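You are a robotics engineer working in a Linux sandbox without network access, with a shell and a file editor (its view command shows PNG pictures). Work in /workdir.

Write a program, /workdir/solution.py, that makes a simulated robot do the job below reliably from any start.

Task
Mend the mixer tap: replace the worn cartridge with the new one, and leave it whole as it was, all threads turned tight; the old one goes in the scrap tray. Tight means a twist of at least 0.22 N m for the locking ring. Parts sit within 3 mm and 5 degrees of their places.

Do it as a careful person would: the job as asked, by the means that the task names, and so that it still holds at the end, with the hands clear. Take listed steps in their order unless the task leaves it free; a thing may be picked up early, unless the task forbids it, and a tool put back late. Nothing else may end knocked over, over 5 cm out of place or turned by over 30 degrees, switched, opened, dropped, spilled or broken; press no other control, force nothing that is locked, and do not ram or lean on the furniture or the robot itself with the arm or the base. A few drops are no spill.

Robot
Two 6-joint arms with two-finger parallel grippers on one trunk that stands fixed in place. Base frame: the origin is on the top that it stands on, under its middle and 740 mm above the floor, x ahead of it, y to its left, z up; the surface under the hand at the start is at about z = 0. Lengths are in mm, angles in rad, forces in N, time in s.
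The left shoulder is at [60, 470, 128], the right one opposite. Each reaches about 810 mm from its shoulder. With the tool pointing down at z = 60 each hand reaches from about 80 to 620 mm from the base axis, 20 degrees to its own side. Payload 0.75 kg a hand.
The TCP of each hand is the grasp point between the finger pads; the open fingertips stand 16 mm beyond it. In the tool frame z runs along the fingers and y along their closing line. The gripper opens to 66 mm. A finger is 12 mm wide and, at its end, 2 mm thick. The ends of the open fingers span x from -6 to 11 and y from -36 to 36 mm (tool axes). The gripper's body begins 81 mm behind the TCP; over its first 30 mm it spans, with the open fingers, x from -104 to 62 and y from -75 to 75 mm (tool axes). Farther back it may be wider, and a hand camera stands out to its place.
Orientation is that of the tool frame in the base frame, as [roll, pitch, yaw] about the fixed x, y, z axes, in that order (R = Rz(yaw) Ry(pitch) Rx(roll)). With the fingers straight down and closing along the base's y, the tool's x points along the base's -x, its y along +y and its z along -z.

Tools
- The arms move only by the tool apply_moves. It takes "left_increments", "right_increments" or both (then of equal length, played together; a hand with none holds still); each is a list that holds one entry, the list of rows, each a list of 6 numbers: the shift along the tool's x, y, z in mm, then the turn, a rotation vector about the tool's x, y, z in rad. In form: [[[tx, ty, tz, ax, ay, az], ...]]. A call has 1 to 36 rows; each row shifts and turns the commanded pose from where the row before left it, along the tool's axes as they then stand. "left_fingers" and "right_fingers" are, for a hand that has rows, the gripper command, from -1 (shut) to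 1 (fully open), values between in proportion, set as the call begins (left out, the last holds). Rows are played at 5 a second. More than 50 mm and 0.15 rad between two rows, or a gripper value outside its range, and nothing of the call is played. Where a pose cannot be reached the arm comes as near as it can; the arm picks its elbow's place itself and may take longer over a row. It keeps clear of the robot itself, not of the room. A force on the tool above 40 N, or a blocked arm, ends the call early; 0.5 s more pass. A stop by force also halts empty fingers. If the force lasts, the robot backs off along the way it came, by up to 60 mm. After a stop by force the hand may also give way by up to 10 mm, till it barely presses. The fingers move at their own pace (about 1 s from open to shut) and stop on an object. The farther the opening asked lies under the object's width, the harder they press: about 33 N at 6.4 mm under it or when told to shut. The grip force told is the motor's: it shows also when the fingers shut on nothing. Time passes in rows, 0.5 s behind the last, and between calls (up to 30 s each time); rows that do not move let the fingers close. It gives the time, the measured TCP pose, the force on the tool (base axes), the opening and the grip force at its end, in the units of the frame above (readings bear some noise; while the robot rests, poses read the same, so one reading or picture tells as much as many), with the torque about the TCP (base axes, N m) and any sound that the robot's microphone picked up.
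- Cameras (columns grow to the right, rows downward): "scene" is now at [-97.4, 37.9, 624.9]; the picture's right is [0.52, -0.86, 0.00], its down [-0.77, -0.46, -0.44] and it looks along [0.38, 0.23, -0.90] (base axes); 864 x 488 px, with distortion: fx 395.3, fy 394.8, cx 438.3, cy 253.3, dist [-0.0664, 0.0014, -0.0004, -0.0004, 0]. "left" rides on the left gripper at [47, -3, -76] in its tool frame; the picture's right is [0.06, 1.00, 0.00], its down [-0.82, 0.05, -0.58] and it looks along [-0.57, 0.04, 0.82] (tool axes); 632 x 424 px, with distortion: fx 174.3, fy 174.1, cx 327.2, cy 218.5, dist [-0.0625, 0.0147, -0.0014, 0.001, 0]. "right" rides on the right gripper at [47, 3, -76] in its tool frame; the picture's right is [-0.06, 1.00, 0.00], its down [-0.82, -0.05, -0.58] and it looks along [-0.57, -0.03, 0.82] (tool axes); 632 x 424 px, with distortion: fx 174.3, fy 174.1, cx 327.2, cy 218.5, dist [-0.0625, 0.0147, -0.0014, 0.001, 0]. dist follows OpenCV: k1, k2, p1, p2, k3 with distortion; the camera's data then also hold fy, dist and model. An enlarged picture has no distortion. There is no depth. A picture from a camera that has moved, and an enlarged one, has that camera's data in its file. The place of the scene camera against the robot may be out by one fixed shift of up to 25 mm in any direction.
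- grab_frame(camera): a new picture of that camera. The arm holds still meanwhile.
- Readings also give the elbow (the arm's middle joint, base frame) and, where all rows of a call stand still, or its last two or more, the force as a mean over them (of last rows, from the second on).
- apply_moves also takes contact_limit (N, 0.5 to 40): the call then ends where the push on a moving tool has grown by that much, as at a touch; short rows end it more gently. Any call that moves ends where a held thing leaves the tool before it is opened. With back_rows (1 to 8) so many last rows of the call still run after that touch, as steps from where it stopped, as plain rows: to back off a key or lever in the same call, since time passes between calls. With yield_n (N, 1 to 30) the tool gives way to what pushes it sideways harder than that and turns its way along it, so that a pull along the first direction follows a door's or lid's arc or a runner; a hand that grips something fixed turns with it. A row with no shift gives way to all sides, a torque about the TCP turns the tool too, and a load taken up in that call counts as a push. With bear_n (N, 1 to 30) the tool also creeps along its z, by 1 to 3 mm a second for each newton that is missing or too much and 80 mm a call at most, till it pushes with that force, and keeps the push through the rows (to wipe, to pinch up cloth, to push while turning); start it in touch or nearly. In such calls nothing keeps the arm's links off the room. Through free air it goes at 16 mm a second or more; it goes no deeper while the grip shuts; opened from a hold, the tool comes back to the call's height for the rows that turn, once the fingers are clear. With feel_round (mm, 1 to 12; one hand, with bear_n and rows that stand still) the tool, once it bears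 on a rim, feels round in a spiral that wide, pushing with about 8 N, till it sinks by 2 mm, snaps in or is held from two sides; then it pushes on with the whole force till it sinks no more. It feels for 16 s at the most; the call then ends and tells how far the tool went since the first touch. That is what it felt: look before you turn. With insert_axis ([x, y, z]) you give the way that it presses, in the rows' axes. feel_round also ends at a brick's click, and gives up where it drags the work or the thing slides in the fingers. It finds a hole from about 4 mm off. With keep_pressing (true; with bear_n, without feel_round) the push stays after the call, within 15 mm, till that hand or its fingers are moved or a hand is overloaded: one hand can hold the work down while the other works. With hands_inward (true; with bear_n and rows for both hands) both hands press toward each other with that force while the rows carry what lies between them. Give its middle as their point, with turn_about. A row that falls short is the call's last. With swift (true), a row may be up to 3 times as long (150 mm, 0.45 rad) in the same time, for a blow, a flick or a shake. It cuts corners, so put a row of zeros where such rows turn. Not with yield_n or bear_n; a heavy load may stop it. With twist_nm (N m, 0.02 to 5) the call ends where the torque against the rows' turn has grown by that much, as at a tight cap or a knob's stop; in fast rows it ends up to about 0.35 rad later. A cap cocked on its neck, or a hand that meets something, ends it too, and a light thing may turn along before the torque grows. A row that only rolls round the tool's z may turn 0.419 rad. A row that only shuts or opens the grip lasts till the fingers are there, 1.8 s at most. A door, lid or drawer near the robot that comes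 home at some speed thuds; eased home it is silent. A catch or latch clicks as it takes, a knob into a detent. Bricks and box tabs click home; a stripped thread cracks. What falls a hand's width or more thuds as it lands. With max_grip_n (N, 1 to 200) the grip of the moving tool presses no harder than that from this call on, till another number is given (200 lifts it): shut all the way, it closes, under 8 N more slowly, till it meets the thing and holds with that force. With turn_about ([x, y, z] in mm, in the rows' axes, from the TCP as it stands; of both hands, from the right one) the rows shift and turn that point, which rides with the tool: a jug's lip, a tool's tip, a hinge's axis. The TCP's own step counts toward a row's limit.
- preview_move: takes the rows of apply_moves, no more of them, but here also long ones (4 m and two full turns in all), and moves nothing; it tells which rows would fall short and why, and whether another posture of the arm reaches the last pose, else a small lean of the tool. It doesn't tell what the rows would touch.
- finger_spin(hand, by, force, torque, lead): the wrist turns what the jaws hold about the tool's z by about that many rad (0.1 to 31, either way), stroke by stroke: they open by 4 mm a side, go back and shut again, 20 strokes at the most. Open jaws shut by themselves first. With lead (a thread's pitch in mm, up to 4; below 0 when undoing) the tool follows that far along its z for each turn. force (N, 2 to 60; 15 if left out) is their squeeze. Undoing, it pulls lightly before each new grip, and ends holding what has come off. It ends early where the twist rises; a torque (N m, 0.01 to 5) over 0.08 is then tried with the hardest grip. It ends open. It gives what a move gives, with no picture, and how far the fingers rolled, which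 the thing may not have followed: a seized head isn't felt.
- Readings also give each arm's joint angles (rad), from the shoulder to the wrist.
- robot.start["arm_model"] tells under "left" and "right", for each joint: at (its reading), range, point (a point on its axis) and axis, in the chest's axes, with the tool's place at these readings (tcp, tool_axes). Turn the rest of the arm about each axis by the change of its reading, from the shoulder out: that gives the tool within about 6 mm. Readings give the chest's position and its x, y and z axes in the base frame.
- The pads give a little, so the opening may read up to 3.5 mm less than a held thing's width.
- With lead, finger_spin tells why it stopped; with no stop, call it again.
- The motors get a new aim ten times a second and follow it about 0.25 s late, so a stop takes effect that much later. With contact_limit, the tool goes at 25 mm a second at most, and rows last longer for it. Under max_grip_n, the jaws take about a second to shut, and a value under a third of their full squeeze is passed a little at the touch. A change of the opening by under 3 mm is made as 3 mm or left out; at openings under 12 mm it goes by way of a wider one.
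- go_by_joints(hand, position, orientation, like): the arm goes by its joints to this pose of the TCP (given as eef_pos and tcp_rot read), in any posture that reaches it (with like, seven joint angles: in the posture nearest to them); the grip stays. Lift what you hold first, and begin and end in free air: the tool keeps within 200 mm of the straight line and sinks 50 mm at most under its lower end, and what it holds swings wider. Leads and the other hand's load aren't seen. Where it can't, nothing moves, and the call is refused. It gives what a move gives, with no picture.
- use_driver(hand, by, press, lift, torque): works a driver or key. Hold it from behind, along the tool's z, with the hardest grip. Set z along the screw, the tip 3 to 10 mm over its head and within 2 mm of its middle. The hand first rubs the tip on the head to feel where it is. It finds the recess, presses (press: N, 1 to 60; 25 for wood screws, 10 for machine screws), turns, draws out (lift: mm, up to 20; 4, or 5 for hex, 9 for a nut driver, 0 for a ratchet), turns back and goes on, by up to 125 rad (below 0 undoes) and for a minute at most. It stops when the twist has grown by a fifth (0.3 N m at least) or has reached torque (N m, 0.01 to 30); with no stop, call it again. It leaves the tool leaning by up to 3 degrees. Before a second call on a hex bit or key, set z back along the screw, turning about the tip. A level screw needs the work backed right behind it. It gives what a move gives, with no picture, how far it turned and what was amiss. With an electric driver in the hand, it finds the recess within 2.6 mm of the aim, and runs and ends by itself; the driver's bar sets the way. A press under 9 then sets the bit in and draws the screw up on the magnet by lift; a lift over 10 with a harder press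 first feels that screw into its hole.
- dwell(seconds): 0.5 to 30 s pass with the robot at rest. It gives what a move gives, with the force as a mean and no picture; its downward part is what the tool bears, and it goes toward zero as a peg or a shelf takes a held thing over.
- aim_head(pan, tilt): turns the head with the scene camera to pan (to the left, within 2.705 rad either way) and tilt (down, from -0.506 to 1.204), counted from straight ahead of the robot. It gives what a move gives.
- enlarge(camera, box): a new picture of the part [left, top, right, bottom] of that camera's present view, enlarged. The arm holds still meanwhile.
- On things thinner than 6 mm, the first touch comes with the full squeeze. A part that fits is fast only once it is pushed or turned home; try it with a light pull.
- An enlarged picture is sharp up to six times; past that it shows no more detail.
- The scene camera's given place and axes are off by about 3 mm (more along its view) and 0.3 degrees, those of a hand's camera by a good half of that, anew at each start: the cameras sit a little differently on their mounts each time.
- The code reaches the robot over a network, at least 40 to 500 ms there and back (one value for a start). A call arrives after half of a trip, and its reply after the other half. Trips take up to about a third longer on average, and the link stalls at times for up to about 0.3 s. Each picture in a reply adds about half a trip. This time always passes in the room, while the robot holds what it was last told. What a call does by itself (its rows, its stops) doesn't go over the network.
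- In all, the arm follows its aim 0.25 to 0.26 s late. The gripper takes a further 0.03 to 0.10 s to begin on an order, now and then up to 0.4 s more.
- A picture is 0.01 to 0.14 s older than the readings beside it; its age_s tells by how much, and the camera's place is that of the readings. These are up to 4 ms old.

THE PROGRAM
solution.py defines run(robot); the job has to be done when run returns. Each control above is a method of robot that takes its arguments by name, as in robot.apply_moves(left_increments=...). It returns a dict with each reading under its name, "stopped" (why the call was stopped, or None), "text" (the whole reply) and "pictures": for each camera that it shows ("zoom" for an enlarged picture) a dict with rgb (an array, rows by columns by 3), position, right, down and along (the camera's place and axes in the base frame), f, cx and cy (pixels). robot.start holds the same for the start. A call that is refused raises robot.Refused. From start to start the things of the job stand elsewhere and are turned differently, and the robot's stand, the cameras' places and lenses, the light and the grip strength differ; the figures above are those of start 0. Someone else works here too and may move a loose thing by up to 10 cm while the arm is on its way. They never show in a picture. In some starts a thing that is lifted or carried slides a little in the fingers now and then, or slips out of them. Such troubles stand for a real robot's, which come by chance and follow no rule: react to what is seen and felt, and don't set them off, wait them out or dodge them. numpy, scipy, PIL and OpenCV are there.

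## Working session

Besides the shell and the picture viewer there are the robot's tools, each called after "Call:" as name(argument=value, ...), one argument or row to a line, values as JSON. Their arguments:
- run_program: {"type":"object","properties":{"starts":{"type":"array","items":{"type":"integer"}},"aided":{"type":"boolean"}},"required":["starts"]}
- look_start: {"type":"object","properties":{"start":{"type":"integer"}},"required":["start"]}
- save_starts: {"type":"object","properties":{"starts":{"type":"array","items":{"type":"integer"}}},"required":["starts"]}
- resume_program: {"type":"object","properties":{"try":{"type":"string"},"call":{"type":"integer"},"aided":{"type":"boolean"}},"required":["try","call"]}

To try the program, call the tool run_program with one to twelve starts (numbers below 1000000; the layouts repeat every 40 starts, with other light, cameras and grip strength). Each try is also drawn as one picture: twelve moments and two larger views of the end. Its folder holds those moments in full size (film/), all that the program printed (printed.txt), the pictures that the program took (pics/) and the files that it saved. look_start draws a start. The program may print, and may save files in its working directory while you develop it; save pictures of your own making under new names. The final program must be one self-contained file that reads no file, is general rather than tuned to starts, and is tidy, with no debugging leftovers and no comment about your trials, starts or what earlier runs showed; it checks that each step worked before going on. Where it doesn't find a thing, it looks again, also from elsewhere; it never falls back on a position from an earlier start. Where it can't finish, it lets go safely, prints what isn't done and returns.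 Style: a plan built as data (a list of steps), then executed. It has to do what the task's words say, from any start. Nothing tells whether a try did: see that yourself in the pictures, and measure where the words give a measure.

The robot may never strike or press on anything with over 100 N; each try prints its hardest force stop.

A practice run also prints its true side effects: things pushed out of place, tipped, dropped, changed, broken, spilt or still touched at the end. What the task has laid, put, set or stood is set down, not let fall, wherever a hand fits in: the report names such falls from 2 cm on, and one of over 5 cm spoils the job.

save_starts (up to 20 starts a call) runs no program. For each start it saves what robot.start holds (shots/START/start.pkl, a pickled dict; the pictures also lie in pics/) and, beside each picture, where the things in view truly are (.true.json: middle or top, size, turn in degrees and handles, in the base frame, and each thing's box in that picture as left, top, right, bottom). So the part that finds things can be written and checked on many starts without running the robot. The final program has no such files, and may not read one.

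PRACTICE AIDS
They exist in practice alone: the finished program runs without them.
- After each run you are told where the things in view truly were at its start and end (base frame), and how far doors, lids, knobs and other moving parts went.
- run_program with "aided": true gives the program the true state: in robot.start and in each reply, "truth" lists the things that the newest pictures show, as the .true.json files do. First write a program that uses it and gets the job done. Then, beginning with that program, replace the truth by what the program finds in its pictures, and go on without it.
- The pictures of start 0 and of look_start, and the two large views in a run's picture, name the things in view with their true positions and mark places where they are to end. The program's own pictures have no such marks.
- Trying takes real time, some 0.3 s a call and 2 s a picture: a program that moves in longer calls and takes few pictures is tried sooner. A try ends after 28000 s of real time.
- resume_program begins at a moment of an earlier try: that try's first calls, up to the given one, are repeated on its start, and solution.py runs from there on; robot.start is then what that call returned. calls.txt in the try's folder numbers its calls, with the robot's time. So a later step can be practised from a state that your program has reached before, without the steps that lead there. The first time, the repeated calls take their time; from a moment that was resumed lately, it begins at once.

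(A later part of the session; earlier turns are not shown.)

```bash
cd /workdir; cat src/10_head* src/20_poses* src/30_hand*
```

```text
"""Replace the worn cartridge of a mixer tap.

Lengths are in mm, angles in rad, forces in N. Poses are 4 x 4 matrices in the base frame.
The frame of a part has its origin in the middle of its foot and z up along its axis.
"""
import copy
from itertools import islice, product

import cv2
import numpy as np
from scipy.ndimage import gaussian_filter, gaussian_filter1d, map_coordinates
from scipy.spatial import cKDTree
from scipy.spatial.transform import Rotation


class Trouble(Exception):
    """A step cannot go on as planned."""


# ---------------------------------------------------------------- poses

def rotation(vector):
    return cv2.Rodrigues(np.array(vector, float))[0]


def rotation_vector(matrix):
    return cv2.Rodrigues(np.ascontiguousarray(matrix[:3, :3]))[0].ravel()


def frame(position, axes=np.eye(3)):
    pose = np.eye(4)
    pose[:3, :3], pose[:3, 3] = axes, position
    return pose


def upright(position, yaw=0.0):
    return frame(position, rotation([0, 0, yaw]))


def pointing_down(position, yaw):
    """Tool pose with the fingers straight down and the hand camera on the side of yaw."""
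    return upright(position, yaw) @ np.diag([1.0, -1.0, -1.0, 1.0])


def raised(pose, height):
    return frame([0, 0, height]) @ pose


def at_height(pose, height):
    return raised(pose, height - pose[2, 3])


def backed(tool, distance):
    """A tool pose drawn back along the fingers."""
    return tool @ frame([0, 0, -distance])


def around(point, reach):
    """Points on a level circle."""
    angles = np.linspace(0, 2 * np.pi, 12, endpoint=False)
    return np.asarray(point) + reach * np.column_stack([np.cos(angles), np.sin(angles), 0 * angles])


def inverse(pose):
    return frame(-pose[:3, :3].T @ pose[:3, 3], pose[:3, :3].T)


def placed(pose, points):
    return np.asarray(points, float) @ pose[:3, :3].T + pose[:3, 3]


def each_placed(poses, points):
    return points @ poses[:, :3, :3].swapaxes(1, 2) + poses[:, None, :3, 3]


def difference(goal, pose):
    """Shift and turn, in base axes, that lead from pose to goal."""
    return np.r_[goal[:3, 3] - pose[:3, 3], rotation_vector(goal[:3, :3] @ pose[:3, :3].T)]


def yaw_of(pose):
    return np.arctan2(pose[1, 0], pose[0, 0])


def lean_of(pose):
    return np.arccos(np.clip(pose[2, 2], -1, 1))


def wrapped(angle, period=2 * np.pi):
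    return (angle + period / 2) % period - period / 2


def length(vectors):
    return np.linalg.norm(vectors, axis=-1)


def unit(vectors):
    return vectors / np.maximum(length(vectors), 1e-9)[..., None]


def span(reach, step):
    return np.arange(-int(reach / step), int(reach / step) + 1) * step


def lattice(*axes):
    return np.stack(np.meshgrid(*axes), -1).reshape(-1, len(axes))


def turns(yaws, pitches, rolls):
    """The rotations for all these angles, in degrees."""
    return Rotation.from_euler("ZYX", lattice(yaws, pitches, rolls), degrees=True).as_matrix()


# ---------------------------------------------------------------- arms

JOINTS = [0, 1, 3, 4, 5, 6]
STIFFNESS = np.array([90.0, 200, 220, 20, 37, 10])     # of the joints, in N m per rad
DRAG = 6.0                          # the push that the joints' friction feigns on the way down
FINGERTIP = 16.0
TRAVEL = 232.0                      # height of the tool between places
REACH = 530.0                       # how far from its shoulder a hand can point straight down over the tap
CAMERA_PLACE = {"left": [46.4, -2.8, -75.9], "right": [46.4, 2.8, -75.9]}
POST = np.zeros(2)                  # the foot of the head's post
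HEAD_AIMS = [(1.1, 1.2), (-1.1, 1.2), (0.1, 1.12)]


class Chain:
    """Kinematics of one arm."""

    def __init__(self, model, chest):
        self.rest = np.array(model["at"])[JOINTS]
        self.points = np.array(model["point"])[JOINTS] + chest
        self.axes = unit(np.array(model["axis"])[JOINTS])
        self.low, self.high = np.array(model["range"])[JOINTS].T
        self.low[2] += 0.30             # nearly stretched, the arm falls short of its aims
        self.low[4], self.high[4] = 0.3, self.high[4] - 0.05
        left, _, right = np.linalg.svd(np.array(model["tool_axes"]).T)
        self.tool = frame(np.array(model["tcp"]) + chest, left @ right)
        self.shoulder = self.points[0, :2]

    def corrected(self, offsets, lift):
        """The same arm with its joints beyond their readings by offsets, and standing higher by lift."""
        chain = copy.copy(self)
        chain.rest, chain.points, chain.tool = self.rest - offsets, self.points + [0, 0, lift], raised(self.tool, lift)
        return chain

    def forward(self, angles, with_jacobian=False):
        pose, axes, points = np.eye(4), [], []
        for axis, point, angle in zip(self.axes, self.points, angles - self.rest):
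            axes.append(pose[:3, :3] @ axis)
            points.append(placed(pose, point))
            turn = rotation(axis * angle)
            pose = pose @ frame(point - turn @ point, turn)
        pose = pose @ self.tool
        if not with_jacobian:
            return pose
        return pose, np.hstack([np.cross(axes, pose[:3, 3] - points), axes]).T

    def solve(self, goal, angles=None):
        """Joint angles for a pose, near the given ones or elbow up; None if there are none."""
        fresh = angles is None
        if fresh:
            x, y = goal[:2, 3] - self.shoulder
            angles = np.array([np.arctan2(y, x) * self.axes[0, 2], 0, 1.6, 0, 1.54, 0])
            angles[5] = wrapped(yaw_of(goal) - yaw_of(self.forward(angles)))
        for _ in range(40):
            pose, jacobian = self.forward(angles, True)
            error = difference(goal, pose)
            if length(error[:3]) < 0.01 and length(error[3:]) < 1e-4:
                return np.r_[angles[:5], wrapped(angles[5])] if fresh else angles
            step = np.linalg.lstsq(jacobian, error, rcond=None)[0]
            angles = angles + step / max(1.0, np.abs(step).max() / 0.3)
        return None

    def allows(self, angles, margin=0.02):
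        return angles is not None and bool(np.all((angles > self.low + margin) & (angles < self.high - margin)))


class Eye:
    """One of the robot's cameras."""

    def __init__(self, robot, side):
        self.robot, self.side = robot, side
        self.wood = None                # the table top's colour in this camera

    def look(self, points=None):
        """A new picture; enlarged around the points if there are any."""
        if points is None:
            view = self.view_of(self.robot.grab_frame(camera=self.side)["pictures"][self.side])
            self.wood = view.table_colour() if self.wood is None else self.wood
        else:
            if self.wood is None:
                self.look()
            box = View(self.robot.start["pictures"][self.side], self.camera).box_round(points)
            view = self.view_of(self.robot.enlarge(camera=self.side, box=box)["pictures"]["zoom"])
        view.colours = Colours(view.rgb, self.wood)
        return view


class Head(Eye):
    """The scene camera."""

    def __init__(self, robot):
        super().__init__(robot, "scene")
        self.shift = np.zeros(3)        # of its true place from the stated one
        self.stated = stated_pose(robot.start["pictures"]["scene"])

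    @property
    def camera(self):
        return frame(self.shift) @ self.stated

    def view_of(self, picture):
        self.stated = stated_pose(picture)
        return View(picture, self.camera)

    def survey(self):
        """Pictures of the whole table, the one straight ahead first."""
        views = []
        for pan, tilt in HEAD_AIMS:
            self.robot.aim_head(pan=pan, tilt=tilt)
            views.insert(0, self.look())
        return views


class Hand(Eye):
    """One arm with its gripper and camera. It corrects for the joints' zero errors and friction."""

    def __init__(self, robot, side):
        super().__init__(robot, side)
        self.chain = Chain(robot.start["arm_model"][side], np.array(robot.start["chest position"]))
        self.true = self.chain          # where the readings really put the tool
        self.bias = np.zeros(6)         # learnt part of the lead that the command needs
        self._read(robot.start)
        self.command = self.reading
        camera = stated_pose(robot.start["pictures"][side])
        self.stated_mount = frame(CAMERA_PLACE[side], self.reading[:3, :3].T @ camera[:3, :3])
        self.stated_error = frame(camera[:3, 3] - placed(self.reading, CAMERA_PLACE[side]))
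        self.mount = self.stated_mount  # the camera in the tool frame
        self.measured = False           # whether the mount has been fitted to pictures
        self.home = pointing_down([300, 0.93 * self.chain.shoulder[1], 326], np.pi)
        self.part = self.held = None    # what it carries, and its pose in the tool frame
        self.other = None
        self.hurdle = lambda place: 0   # how much higher than usual a place has to be passed

    # -- state

    def _read(self, reply):
        roll, pitch, yaw = reply[self.side + "_tcp_rot"]
        axes = rotation([0, 0, yaw]) @ rotation([0, pitch, 0]) @ rotation([roll, 0, 0])
        self.reading = frame(reply[self.side + "_eef_pos"], axes)
        angles = np.array(reply[self.side + "_joint angles"])[JOINTS]
        exact = self.chain.solve(self.reading, angles)
        self.angles = angles if exact is None else exact
        self.force = np.array(reply.get(self.side + "_mean force", reply[self.side + "_force"]))
        self.twist = float(np.array(reply[self.side + "_torque"]) @ axes[:, 2])
        self.width = reply[self.side + "_gripper_width"]
        text = reply.get("text", "")
        self.stopped = reply.get("stopped") or ("out of reach" if "hand out of reach" in text else None)
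        self.heard = "".join(line for line in text.splitlines() if line.startswith("heard:"))

    @property
    def tool(self):
        return self.true.forward(self.angles)

    def distance(self, places):
        return length(places[..., :2] - self.chain.shoulder)

    def reaches(self, goal, margin=0.04):
        return self.chain.allows(self.true.solve(goal), margin)

    def yaw_for(self, place, wrist):
        """The yaw that the tool has over a place when its last joint stands at wrist."""
        x, y = np.asarray(place)[:2] - self.chain.shoulder
        return np.arctan2(y, x) + np.pi + wrist + (self.chain.rest - self.true.rest)[5]

    # -- pictures

    @property
    def camera(self):
        return self.tool @ self.mount

    def view_of(self, picture):
        angles = self.chain.solve(inverse(self.stated_error) @ stated_pose(picture) @ inverse(self.stated_mount), self.angles)
        view = View(picture, None)
        view.angles = self.angles if angles is None else angles
        view.pose = self.true.forward(view.angles) @ self.mount
        view.covered = finger_mask(view, self)
        return view

    def level_by(self, seen):
        """Correct the zero errors of the wrist by a thing on the table that was seen at this pose."""
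        tool, jacobian = self.true.forward(self.angles, True)
        offsets = np.linalg.solve(jacobian[3:5, 3:5], np.cross(seen[:3, 2], [0, 0, 1])[:2])
        turned = self.true.corrected(np.r_[0, 0, 0, offsets, 0], 0)
        seen = turned.forward(self.angles) @ inverse(tool) @ seen
        self.true = turned.corrected(np.zeros(6), -seen[2, 3])
        return at_height(seen, 0)

    # -- moves

    def _rows(self, commands):
        rows, last = [], self.command
        for command in commands:
            step = inverse(last) @ command
            turn = rotation_vector(step)
            parts = int(max(length(step[:3, 3]) / 49, length(turn) / 0.148)) + 1
            for part in range(parts):
                shift = rotation(-turn * part / parts) @ step[:3, 3] / parts
                rows.append(np.r_[shift, turn / parts].tolist())
            last = command
        return rows

    def _play(self, rows, **options):
        """Play rows, rounded as finely as the robot takes them. False if the move was stopped."""
        for first in range(0, len(rows), 36):
            batch = [[round(value, 1 if k < 3 else 4) for k, value in enumerate(row)] for row in rows[first:first + 36]]
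            self._read(self.robot.apply_moves(**{self.side + "_increments": [batch]}, **options))
            if self.stopped:
                self.command = self.reading
                return False
            for row in batch:
                self.command = self.command @ frame(row[:3], rotation(row[3:]))
        return True

    def _lead(self, directions, angles):
        """How far the command must run ahead of joints that move in these directions."""
        load = 0.035 * (self.distance(self.chain.forward(angles)[:3, 3]) - 250)
        friction = np.array([2.5, 11.5 + load, 8, 2, 3.5, 2.5])
        return self.bias + (directions * friction - [0, 6.5 + load, 0, 0, 0, 0]) / 1000

    def _commands(self, path):
        steps = np.diff([self.angles, *path], axis=0)
        return [self.chain.forward(angles + self._lead(np.tanh(step / 0.002), angles))
                for angles, step in zip(path, steps)]

    def follow(self, path):
        """Go through a list of joint angles. False if the move was stopped."""
        before = path[-2] if len(path) > 1 else self.angles
        if not self._play(self._rows(self._commands(path))):
            if self.part is not None and "left the tool" in self.stopped:
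                self.feel_hold()
            return False
        self._learn(np.where(np.abs(path[-1] - before) > 0.004, np.sign(path[-1] - before), 0), 0.4)
        return True

    def _lag(self):
        aim = self.chain.solve(self.command, self.angles)
        return self._lead(np.zeros(6), self.angles) if aim is None else aim - self.angles

    def _learn(self, directions, gain):
        surprise = np.clip(self._lag() - self._lead(directions, self.angles), -0.01, 0.01)
        self.bias = self.bias + gain * np.abs(directions) * surprise

    def _posture(self, pose, wrist=None, near=None):
        """Joint angles for a pose, with the last one set if it is given. Far out the tool leans as much as it has to."""
        outward = unit(np.r_[pose[:2, 3] - self.chain.shoulder, 0])
        for lean in np.arange(0, 0.6, 0.015):
            angles = self.true.solve(frame(pose[:3, 3], rotation(np.cross(outward, [0, 0, lean])) @ pose[:3, :3]), near)
            if angles is not None and self.chain.allows(np.r_[angles[:5], 0], 0.04):
                return angles if wrist is None else np.r_[angles[:5], wrist]
        raise Trouble("the %s arm cannot reach there" % self.side)

    def move(self, goal, step=15):
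        """Go straight to a nearby pose. False if the move was stopped."""
        start, path = self.tool, [self.angles]
        change = difference(goal, start)
        count = int(max(length(change[:3]) / step, length(change[3:]) / 0.12)) + 1
        for share in np.arange(1, count + 1) / count:
            pose = frame(start[:3, 3] + share * change[:3], rotation(share * change[3:]) @ start[:3, :3])
            path.append(self._posture(pose, near=path[-1]))
        return self.follow(path[1:])

    def route(self, goal, height, berth):
        """Joint angles for going up to height, across round the camera post, and down to the goal."""
        start, final = self.tool, self.true.solve(goal)
        if not self.chain.allows(final, 0.04):
            final = self._posture(goal, np.clip(wrapped(yaw_of(goal) - self.yaw_for(goal[:2, 3], 0)), -3, 3))
        here, there = start[:2, 3], goal[:2, 3]
        first, last = (max(height + self.hurdle(end[:2, 3]), end[2, 3]) for end in (start, goal))
        path = [self._posture(at_height(start, z), self.angles[5]) for z in spaced(start[2, 3], first, 30)]
        count = int(max(length(there - here) / 30, abs(last - first) / 30, abs(final[5] - self.angles[5]) / 0.135)) + 1
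        for share in np.arange(0, count + 1) / count:
            place = here + (there - here) * share
            for centre, room in ((POST, berth), (self.chain.shoulder, 220)):
                ends = min(length(here - centre) + 450 * share, length(there - centre) + 450 * (1 - share), room)
                place = centre + unit(place - centre) * max(length(place - centre), ends)
            pose = frame(np.r_[place, max(first + (last - first) * share, height + self.hurdle(place))], goal[:3, :3])
            path.append(self._posture(pose, self.angles[5] + (final[5] - self.angles[5]) * share))
        path += [self._posture(at_height(goal, z), final[5]) for z in [last, *spaced(last, goal[2, 3], 25)][:-1]]
        return path + [final]

    def clears_robot(self, path):
        """Whether the hand keeps clear of the robot itself on a path."""
        commands = [self.command, *self._commands(path)[::-(len(path) // 36 + 1)][::-1]]
        places = np.array(commands)[1:, :2, 3]
        if length(places - POST).min() > 200 and self.distance(places).min() > 260:
            return True
        rows = [np.r_[step[:3, 3], rotation_vector(step)].tolist() for step in np.linalg.inv(commands[:-1]) @ commands[1:]]
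        answer = self.robot.preview_move(**{self.side + "_increments": [rows]})["text"]
        return "every row is in reach" in answer or "the other arm" in answer       # which is taken away first

    def way_to(self, goal, height=TRAVEL):
        """A route that keeps clear of the robot itself, or None."""
        try:
            return next(filter(self.clears_robot, (self.route(goal, height, berth) for berth in (170, 230))), None)
        except Trouble:
            return None

    def gets_to(self, goal):
        return self.reaches(goal) and self.reaches(backed(goal, 45)) and self.way_to(goal) is not None

    def _go(self, goal, height):
        if not self.follow(self.way_to(goal, height) or self.route(goal, height, 230)):
            raise Trouble("the %s arm was stopped on its way (%s)" % (self.side, self.stopped))

    def withdraw(self):
        if length((self.home - self.tool)[:3, 3]) > 60:
            self._go(self.home, TRAVEL + 10)

    def travel(self, goal, height):
        self.other.withdraw()
        self._go(goal, height)

    def _change_to(self, pose):
        """The change of the joint angles that leads to a pose close by."""
        error = difference(pose, self.tool)
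        if length(error[:3]) > 35 or length(error[3:]) > 0.35:
            raise Trouble("the %s hand is not where it should be" % self.side)
        return self._posture(pose, near=self.angles) - self.angles

    def nudge(self, change, learn=True):
        """Ask the joints for one small change, each from the edge of its friction."""
        directions = np.sign(change) * (np.abs(change) > np.array([0.8, 1.2, 1.2, 1.2, 1.2, 3]) / 1000)
        lag, lead, before = self._lag(), self._lead(directions, self.angles), self.angles
        lead = np.where((directions == 0) | (directions * (lag - lead) > 0), lag, lead)
        free = self._play(self._rows([self.chain.forward(before + np.abs(directions) * change + lead)]))
        if free and learn:
            self._learn(directions * ((self.angles - before) * directions > 0.0015), 0.6)
        return free

    def settle(self, goal, across=0.5, along=1.5, tries=8):
        """Bring the fingertips, or the foot of what they carry, exactly to a nearby pose of the tool.

        The wrist, which moves more finely than the arm, takes up the last of the error.
        """
        tip = frame([0, 0, 8] if self.part is None else self.held[:3, 3])
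        for _ in range(tries):
            pose, jacobian = self.true.forward(self.angles, True)
            jacobian[:3] += np.cross(jacobian[3:].T, pose[:3, :3] @ tip[:3, 3]).T
            error = difference(goal @ tip, pose @ tip)
            level = abs(error[2]) < along
            if level and length(error[:2]) < across and length(error[3:]) < 0.015 or self.force[2] > 19:
                break
            change = np.r_[0, 0, 0, np.linalg.solve(jacobian[[0, 1, 5], 3:], error[[0, 1, 5]])]
            if not level or length((error - jacobian @ change)[3:]) > 0.012:
                change = self._change_to(goal)
            if not self.nudge(change):
                raise Trouble("the %s hand met something" % self.side)

    def lower(self, goal, step=2.5, push=7.0, slanting=False):
        """Go down to a pose in small steps, straight or along the fingers. True if the tool met that push on the way."""
        way = goal[:3, 2] / goal[2, 2] if slanting else np.array([0, 0, 1.0])
        for _ in range(int(max(0, self.tool[2, 3] - goal[2, 3]) / step) + 12):
            left = self.tool[2, 3] - goal[2, 3]
            if left < 0.7:
                return False
            change = self._change_to(frame(way * max(left - step, 0)) @ goal)
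            if not self.nudge(change, learn=self.force[2] < DRAG + 3) or self.force[2] > DRAG + push:
                return True
        return True

    def _leaning(self, force):
        """The command under which the tool pushes straight down with this force."""
        change = -force * self.true.forward(self.angles, True)[1][2] * [0, 1, 1, 0, 0, 0] / STIFFNESS / 1000
        return self.chain.forward(self.angles + change + self._lead(np.sign(change), self.angles))

    def press(self, force):
        """Push down; below zero pull up; with zero stop pushing."""
        return self._play(self._rows([self._leaning(force)]))

    def roll(self, angle, force=None, advance=0.0, pace=0.3, **options):
        """Turn about the tool's axis (clockwise from above), pushing with a force and going along the axis."""
        count = int(abs(angle) / pace) + 1
        rows = [] if force is None else self._rows([self._leaning(force)])
        return self._play(rows + [[0, 0, advance / count, 0, 0, angle / count]] * count, **options)

    def fingers(self, opening):
        self._play(self._rows([self._leaning(0)]), **{self.side + "_fingers": float(np.clip(opening / 33 - 1, -1, 1))})
        return self.width

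    def holds(self):
        """Whether the fingers still have the part, and not just the tip of a stem."""
        return self.fingers(0) > 0.7 * self.part.width

    def feel_hold(self):
        if not self.holds():
            raise Trouble("the %s slipped out" % self.part.name)


def spaced(start, end, step):
    """Even steps from start, which is left out, to end."""
    count = int(np.ceil(abs(end - start) / step - 0.01))
    return list(np.linspace(start, end, count + 1)[1:])
```

```bash
cd /workdir; cat src/40_view* src/50_models* src/55_calib*
```

```text
# ---------------------------------------------------------------- pictures

def stated_pose(picture):
    left, _, right = np.linalg.svd(np.column_stack([picture[axis] for axis in ("right", "down", "along")]))
    return frame(picture["position"], left @ right)


class View:
    """A picture with its lens and the pose of its camera."""

    def __init__(self, picture, pose):
        self.rgb, self.pose, self.angles = picture["rgb"], pose, None
        self.focal = np.array([picture["f"], picture.get("fy", picture["f"])])
        self.centre = np.array([picture["cx"], picture["cy"]])
        self.distortion = np.array(picture.get("dist", np.zeros(5)), float)
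        self.size = np.array(self.rgb.shape[1::-1])
        self.covered = np.zeros(self.rgb.shape[:2], np.uint8)       # by the fingers
        self.colours = None

    def pixels(self, points, camera=None):
        """Where points appear; those behind or far beside the camera land outside the picture."""
        local = placed(inverse(self.pose if camera is None else camera), points)
        depth = np.maximum(local[..., 2], 1e-3)
        x, y = local[..., 0] / depth, local[..., 1] / depth
        k1, k2, p1, p2, _ = self.distortion
        square = np.minimum(x * x + y * y, 6)
        gain = 1 + k1 * square + k2 * square * square
        bent = np.stack([x * gain + 2 * p1 * x * y + p2 * (square + 2 * x * x),
                         y * gain + p1 * (square + 2 * y * y) + 2 * p2 * x * y], -1)
        return np.clip(self.centre + self.focal * bent, -1e4, 1e4)

    def on_level(self, pixels, height):
        """The points of a level plane that these pixels show."""
        flat = ((np.reshape(pixels, (-1, 1, 2)) - self.centre) / self.focal).astype(float)
        flat = cv2.undistortPoints(flat, np.eye(3), self.distortion)[:, 0]
        rays = np.column_stack([flat, np.ones(len(flat))]) @ self.pose[:3, :3].T
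        return self.pose[:3, 3] + rays * ((height - self.pose[2, 3]) / np.minimum(rays[:, 2:], -1e-3))

    def box_round(self, points):
        pixels = np.clip(self.pixels(points), 0, self.size)
        low, high = pixels.min(0), pixels.max(0)
        half = self.size / 2 * np.clip(((high - low + 8) / self.size).max(), 1 / 6, 1)
        middle = np.clip((low + high) / 2, half, self.size - half)
        return [int(round(edge)) for edge in np.r_[middle - half, middle + half]]

    def read(self, image, points):
        """The values of an image at the places where points appear; NaN outside it."""
        return sample(image, self.pixels(points))

    def cover(self, balls):
        """Count what lies behind these balls as covered."""
        radii = self.focal[0] * balls[:, 3] / np.maximum(placed(inverse(self.pose), balls[:, :3])[:, 2], 10)
        for pixel, radius in zip(self.pixels(balls[:, :3]).astype(int), radii):
            cv2.circle(self.covered, pixel.tolist(), int(radius) + 4, 1, -1)

    def table_colour(self):
        """The log colour of the table top, which serves as the white balance."""
        log = log_colour(self.rgb)
        red, yellow = log[..., 0] - log[..., 1], log[..., 1] - log[..., 2]
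        likely = (log[..., 1] > 4.1) & (yellow > 0.16) & (yellow < 0.6) & (self.rgb.max(2) < 250)
        votes, reds, yellows = np.histogram2d(red[likely], yellow[likely], [60, 44], [[0, 0.6], [0.16, 0.6]],
                                              weights=(np.exp(log[..., 1]) * yellow)[likely] ** 2)
        row, column = np.unravel_index(gaussian_filter(votes, 2).argmax(), votes.shape)
        alike = likely & (np.hypot(red - reds[row], yellow - yellows[column]) < 0.06)
        if alike.sum() < 500:
            raise Trouble("the table top is not in sight")
        return np.median(log[alike], axis=0)


def log_colour(rgb):
    return np.log(cv2.GaussianBlur(rgb.astype(np.float32), (0, 0), 0.8) + 4)


class Colours:
    """How much redder, yellower and lighter than the table top each pixel is, and what it may show."""

    def __init__(self, rgb, wood):
        log = log_colour(rgb) - wood
        self.warmth = rgb.astype(np.float32) / np.exp(wood) @ [1, 0, -0.72]
        self.redness, self.yellowness, self.light = log[..., 0] - log[..., 1], log[..., 1] - log[..., 2], log[..., 1]
        self.tones = [self.light, 2 * self.redness, 2 * self.yellowness]
        self.dark = self.light < -1.1
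        self.blue = (self.redness + self.yellowness < -0.85) & (self.light > -1.8)
        self.not_blue = ~self.blue
        self.red = (self.redness > 0.35) & (self.yellowness < 0.1) & (log[..., 0] > -1.2)
        self.brass = (self.yellowness > 0.28) & (self.redness < 0.4) & (self.light > -2.4)
        self.grey = (self.yellowness < -0.13) & ~self.blue & ~self.red
        self.wood = ~(self.dark | self.blue | self.red | self.brass | self.grey)
        self.bare = self.wood & (cv2.blur(self.redness + self.yellowness, (3, 3)) > -0.14)      # paper is paler


def sample(image, pixels):
    return map_coordinates(image.astype(np.float32, copy=False), [pixels[..., 1], pixels[..., 0]], order=1, cval=np.nan)


class Plan:
    """A grid over a level plane, for maps seen from above."""

    def __init__(self, middle, reach, cell, height):
        axis = np.arange(-reach, reach + cell / 2, cell)
        x, y = np.meshgrid(axis + middle[0], axis + middle[1])
        self.points, self.cell = np.dstack([x, y, np.full(x.shape, float(height))]), cell

    def map(self, view, image):
        return np.nan_to_num(view.read(image, self.points)).astype(np.float32)

    def read(self, image, places):
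        cells = np.clip(((places[..., :2] - self.points[0, 0, :2]) / self.cell).round().astype(int), 0, len(image) - 1)
        return image[cells[..., 1], cells[..., 0]]

    def rectangle(self, half, yaw, reach):
        """A stencil of a rectangle turned by yaw, in a square of the given reach."""
        axis = np.arange(-(reach // self.cell), reach // self.cell + 1) * self.cell
        x, y = np.meshgrid(axis, axis)
        along, across = x * np.cos(yaw) + y * np.sin(yaw), y * np.cos(yaw) - x * np.sin(yaw)
        return ((np.abs(along) < half[0]) & (np.abs(across) < half[1])).astype(np.float32)

    def best_rectangle(self, inside, outside, half, band, yaws):
        """The pose and score of the rectangle with the most of one map in it and of the other round it."""
        best, reach = (None, -np.inf), length(np.add(half, band))
        for yaw in yaws:
            core = self.rectangle(half, yaw, reach)
            rim = self.rectangle(np.add(half, band), yaw, reach) - core
            score = sum(cv2.filter2D(image, -1, stencil / stencil.sum(), borderType=cv2.BORDER_CONSTANT)
                        for image, stencil in ((inside, core), (outside, rim)))
            if score.max() > best[1]:
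                best = upright(self.points[np.unravel_index(score.argmax(), score.shape)], yaw), score.max()
        return best


class Edges:
    """Points on the edges of a model, each with the edge's direction, matched to a picture."""

    def __init__(self, view, camera, points, tangents, channels, reach, least, signed=False):
        """camera is the camera's pose in the model's frame. Looks for the strongest step within reach pixels.

        With signed, only a rise of the one channel toward the right of the edge's direction counts.
        """
        centres = view.pixels(points, camera)
        along = unit(view.pixels(points + 0.1 * tangents, camera) - centres)
        normals = np.column_stack([-along[:, 1], along[:, 0]])
        offsets = np.arange(-reach - 4, reach + 4.01, 0.5)
        lines = centres[:, None] + offsets[:, None] * normals[:, None]
        profiles = np.array([sum(sample(channel, lines + side * along[:, None]) for side in (-2.5, -0.8, 0.8, 2.5)) / 4
                             for channel in channels])
        slopes = gaussian_filter1d(np.nan_to_num(profiles), 2.4, axis=2, order=1) * 6
        strength = (slopes[0] if signed else np.sqrt((slopes ** 2).sum(0)))[:, 7:-7]
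        offsets, rows = offsets[7:-7], np.arange(len(points))
        peaks = (strength[:, 1:-1] >= strength[:, :-2]) & (strength[:, 1:-1] >= strength[:, 2:])
        worth = peaks * np.minimum(strength[:, 1:-1], 4 * least + 0.1 * strength[:, 1:-1])
        best = 1 + (worth * (1 - 0.6 * np.abs(offsets[1:-1]) / reach)).argmax(1)
        before, peak, after = (strength[rows, best + side] for side in (-1, 0, 1))
        fine = 0.25 * (before - after) / np.minimum(before - 2 * peak + after, -1e-6)
        self.inside = np.isfinite(profiles).all((0, 2))
        self.found = self.inside & (peak > least) & peaks[rows, best - 1]
        self.view, self.points, self.normals = view, points[self.found], normals[self.found]
        self.targets = (centres + (offsets[best] + fine)[:, None] * normals)[self.found]

    def misses(self, camera):
        """How far, in pixels, each matched point lies from its edge."""
        return ((self.view.pixels(self.points, camera) - self.targets) * self.normals).sum(1)


class Spot:
    """A point of a model matched to a pixel. It counts as much as many points on edges."""

    def __init__(self, view, point, pixel):
        self.view, self.point, self.pixel = view, point, pixel

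    def misses(self, camera):
        return np.tile((self.view.pixels(self.point, camera) - self.pixel) / 3, 120)


def robust_fit(misses, values, spread, scale, rounds=5):
    """The values, about spread away from zero, that make the misses least. Misses beyond scale count little."""
    for _ in range(rounds):
        now = misses(values)
        slopes = np.array([misses(values + step) - now for step in np.diag(spread * 1e-4)]) / 1e-4
        weighted = slopes * 0.2 / (scale ** 2 + now ** 2)
        values = values - spread * np.linalg.solve(weighted @ slopes.T + np.eye(len(values)), weighted @ now + values / spread)
    return values


def polyline(corners, spacing):
    """Points along a chain of straight edges, clear of the corners, and their directions."""
    points, tangents = [], []
    for start, end in zip(np.array(corners[:-1], float), np.array(corners[1:], float)):
        count = max(2, int(length(end - start) / spacing))
        points.append(start + (end - start) * ((np.arange(count) + 1) / (count + 1))[:, None])
        tangents.append(np.tile(unit(end - start), (count, 1)))
    return np.vstack(points), np.vstack(tangents)


# ---------------------------------------------------------------- shapes

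BLOCK = np.array([84.1, 74.1])      # half sizes of the stone block, along and across the spout
BLOCK_TOP = 40.0
HUB_TOP = 191.0                     # with the hot and cold mark on it
MARK_PITCH = 5.3                    # from the middle of the red square to that of the blue one
NO_EDGES = (np.zeros((0, 3)), np.zeros((0, 3)))


def finger_outline(width, beyond=(22, 30)):
    """The corners of the outline of each fingertip as the hand camera sees it, in the tool frame."""
    outer, inner = beyond
    one = np.array([[8.3 + 0.21 * outer, 2 + 0.41 * outer, FINGERTIP - outer], [8.3, 2, FINGERTIP], [8.3, 0, FINGERTIP],
                    [-1.35, 0, FINGERTIP], [-1.35 - 0.17 * inner, 0, FINGERTIP - inner]]) + [0, width / 2, 0]
    return one, one[::-1] * [1, -1, 1]


def finger_edges(width):
    return lines(1.0, *(corners[k:k + 2] for corners in finger_outline(width) for k in (0, 2, 3)))


def finger_mask(view, hand):
    """The pixels that the fingers cover, with a margin."""
    mask = np.zeros(view.rgb.shape[:2], np.uint8)
    for corners, side in zip(finger_outline(hand.width, (60, 80)), (1, -1)):
        ring = np.vstack([corners, [10, side * 90, -60]])
        points = np.vstack([np.linspace(a, b, 12) for a, b in zip(ring, np.roll(ring, -1, 0))])
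        cv2.fillPoly(mask, [view.pixels(points, hand.mount).round().astype(np.int32)], 1)
    size = 2 * int(view.focal[0] / 130) + 3
    return cv2.dilate(mask, np.ones((size, size), np.uint8))


def balls(start, end, radius):
    """A rod as a row of balls: x, y, z and radius."""
    centres = np.linspace(start, end, int(length(np.subtract(end, start)) / 8) + 2)
    return np.column_stack([centres, np.full(len(centres), float(radius))])


def balls_at(pose, local):
    return np.column_stack([placed(pose, local[:, :3]), local[:, 3]])


def circles(*sizes):
    """Points on level circles, given by radius and height, and their directions."""
    rings = [(radius, height, angle) for radius, height in sizes
             for angle in np.linspace(0, 2 * np.pi, int(2 * radius) + 24, endpoint=False)]
    radius, height, angle = np.array(rings).T
    cos, sin = np.cos(angle), np.sin(angle)
    return np.column_stack([radius * cos, radius * sin, height]), np.column_stack([-sin, cos, 0 * cos])


def lines(spacing, *chains):
    return joined(*(polyline(corners, spacing) for corners in chains))


def flank_lines(eye, drums):
    """The straight outlines of drums (radius, foot, top) as seen from an eye."""
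    chains = []
    for radius, foot, top in drums:
        for side in (1, -1) if length(eye[:2]) > radius else ():
            angle = np.arctan2(eye[1], eye[0]) + side * np.arccos(radius / length(eye[:2]))
            chains.append([[radius * np.cos(angle), radius * np.sin(angle), z] for z in (foot, top)])
    return lines(1.0, *chains)


def joined(*edges):
    return tuple(np.vstack(part) for part in zip(NO_EDGES, *edges))


def hidden(points, eye, drums):
    """Which points lie behind one of the drums (radius, foot, top) as seen from an eye."""
    rays, covered = eye - points + 1e-6, np.zeros(len(points), bool)
    nearest = -(points[:, :2] * rays[:, :2]).sum(1) / (rays[:, :2] ** 2).sum(1)
    for radius, *ends in drums:
        enters, leaves = np.sort((np.array(ends)[:, None] - points[:, 2]) / rays[:, 2], axis=0)
        share = np.clip(nearest, np.maximum(enters, 0), leaves)
        covered |= (leaves > 0) & (length(points[:, :2] + rays[:, :2] * share[:, None]) < radius)
    return covered


# ---------------------------------------------------------------- the tap and the arm's errors

def find_block(view):
    """The pose in a picture of the table that looks most like the tap's stone block, and a score for it."""
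    colours = view.colours
    size = max(1.0, view.focal[0] / 130)
    rough = cv2.GaussianBlur(np.abs(colours.light - cv2.GaussianBlur(colours.light, (0, 0), 1.5 * size)), (0, 0), 1.5 * size)
    mean = cv2.GaussianBlur(colours.light, (0, 0), 2 * size)
    stone = colours.grey * np.clip(rough / 0.15, 0, 1) * np.clip((0.1 - mean) / 0.3, 0, 1) * (mean > -1.5)
    plan = Plan([250, 0], 560, 5, BLOCK_TOP)
    pose, score = plan.best_rectangle(plan.map(view, stone), 0.7 * plan.map(view, colours.wood), BLOCK, 25,
                                      np.radians(np.arange(0, 180, 10)))
    return at_height(pose, 0), score


def blobs(mask, least=4):
    """The connected parts of a mask, as arrays of pixels, largest first."""
    count, labels, stats, _ = cv2.connectedComponentsWithStats(mask.astype(np.uint8))
    order = [k for k in 1 + np.argsort(-stats[1:, 4]) if stats[k, 4] >= least][:40]
    return [np.argwhere(labels == k)[:, ::-1].astype(float) for k in order]


def find_mark(view, near, reach):
    """The pixels of the red and of the blue square on the lever's hub near a point, or None."""
    colours, spots = view.colours, []
    for mask in (colours.red, colours.redness + colours.yellowness < -0.7):
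        spots.append([])
        for blob in blobs(mask):
            ground = view.on_level(blob, near[2])
            size = ground.std(0)
            if length(ground.mean(0) - near) < reach and 0.8 < size[:2].min() and size.max() < 3.5:
                spots[-1].append((blob.mean(0), ground.mean(0)))
    pairs = [(abs(length(hot[1] - cold[1]) - MARK_PITCH), hot[0], cold[0]) for hot in spots[0] for cold in spots[1]]
    best = min(pairs, key=lambda pair: pair[0], default=None)
    return np.array(best[1:]) if best is not None and best[0] < 2.5 else None


def mark_pose(view, mark, height):
    """The pose of the mark, with x along the lever."""
    hot, cold = view.on_level(mark, height)
    return upright((hot + cold) / 2, np.arctan2(*(cold - hot)[1::-1]) - np.pi / 2)


class Calibration:
    """Finds the arm's zero errors, its camera's true mount and the tap's pose in one fit.

    The landmarks are the fingertips, the edges of the block and the hot and cold mark on the lever.
    """

    SPREAD = np.array([0.004, 0.004, 0.05, 0.05, 0.07] + [2.0] * 3 + [0.003] * 3 + [100.0, 100.0, 1.0, 3.0])

    def __init__(self, hand):
        self.hand, self.values, self.origin = hand, np.zeros(15), np.eye(4)
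        self.fingers, self.sights = [], []

    def _chain(self, values):
        return self.hand.chain.corrected(np.r_[0, values[:5]], values[14])

    def _mount(self, values):
        return frame(values[5:8]) @ self.hand.stated_mount @ frame([0, 0, 0], rotation(values[8:11]))

    def _tap(self, values):
        return self.origin @ upright([*values[11:13], 0], values[13])

    def _camera(self, view, values):
        """The camera's pose in the tap's frame."""
        return inverse(self._tap(values)) @ self._chain(values).forward(view.angles) @ self._mount(values)

    @property
    def tap(self):
        return self._tap(self.values)

    def _fit(self, scale):
        def misses(values):
            parts = [edges.misses(self._mount(values)) for edges in self.fingers]
            for sight in self.sights:
                camera = self._camera(sight["view"], values)
                parts += [edges.misses(camera) for edges in sight["edges"]]
            return np.concatenate(parts)
        self.values = robust_fit(misses, self.values, self.SPREAD, scale)
        self.hand.true, self.hand.mount, self.hand.measured = self._chain(self.values), self._mount(self.values), True

    def add_fingers(self, view):
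        """True if the fingertips were seen clearly."""
        light = np.log(view.rgb.mean(2, dtype=np.float32) + 20)
        points, tangents = finger_edges(self.hand.width)
        for reach in (11, 5, 2, 1):
            self.fingers = [Edges(view, self._mount(self.values), points, tangents, [light],
                                  reach * view.focal[0] / 174, 0.15, signed=True)]
            self._fit(reach / 2 + 0.3)
        return np.sum(np.abs(self.fingers[0].misses(self.hand.mount)) < 1.2) > 0.6 * len(points)

    def _match(self, sight, reach):
        view = sight["view"]
        camera = self._camera(view, self.values)
        corners = np.column_stack([BLOCK * [[1, 1], [-1, 1], [-1, -1], [1, -1], [1, 1]], np.full(5, BLOCK_TOP)])
        points, tangents = polyline(corners, 4.0)
        clear = (sample(view.covered, view.pixels(points, camera)) == 0) & ~hidden(points, camera[:3, 3], [(27, BLOCK_TOP, HUB_TOP)])
        sight["edges"] = [Edges(view, camera, points[clear], tangents[clear], [view.colours.warmth], reach, 0.06, signed=True),
                          sight["mark"]]

    def add_tap(self, view):
        """Add a picture from above the whole tap. False if it does not show the tap."""
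        mark = find_mark(view, placed(self.tap, [0, 0, HUB_TOP]), 55 if not self.sights else 15)
        if mark is None:
            return False
        if not self.sights:
            lever = mark_pose(view, mark, HUB_TOP)
            plan = Plan(lever[:3, 3], 160, 2, BLOCK_TOP)
            seen = plan.map(view, 1.0 - view.covered)
            stone, table = (seen * (plan.map(view, image) - 0.5) for image in (view.colours.grey, view.colours.wood))
            pose, score = plan.best_rectangle(stone, table, BLOCK, 16, yaw_of(lever) + np.radians(np.arange(-14, 15, 2)))
            if score < 0.4:
                return False
            self.origin = at_height(pose, 0)
        sight = {"view": view, "mark": Spot(view, [0, 0, HUB_TOP], mark.mean(0))}
        self.sights.append(sight)
        sight["edges"] = [sight["mark"]]
        if len(self.sights) > 1:
            self._fit(4)
        for reach in (30, 12, 6, 3):
            for each in self.sights if reach < 10 else [sight]:
                self._match(each, reach)
            self._fit(reach / 4)
        return True

    def agreeing(self):
        """In how many pictures both the block's edges and the mark lie where the fit puts them."""
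        cameras = [self._camera(sight["view"], self.values) for sight in self.sights]
        return sum(np.sum(np.abs(sight["edges"][0].misses(camera)) < 1.5) > 35 and np.abs(sight["mark"].misses(camera)).max() < 1
                   for sight, camera in zip(self.sights, cameras))
```

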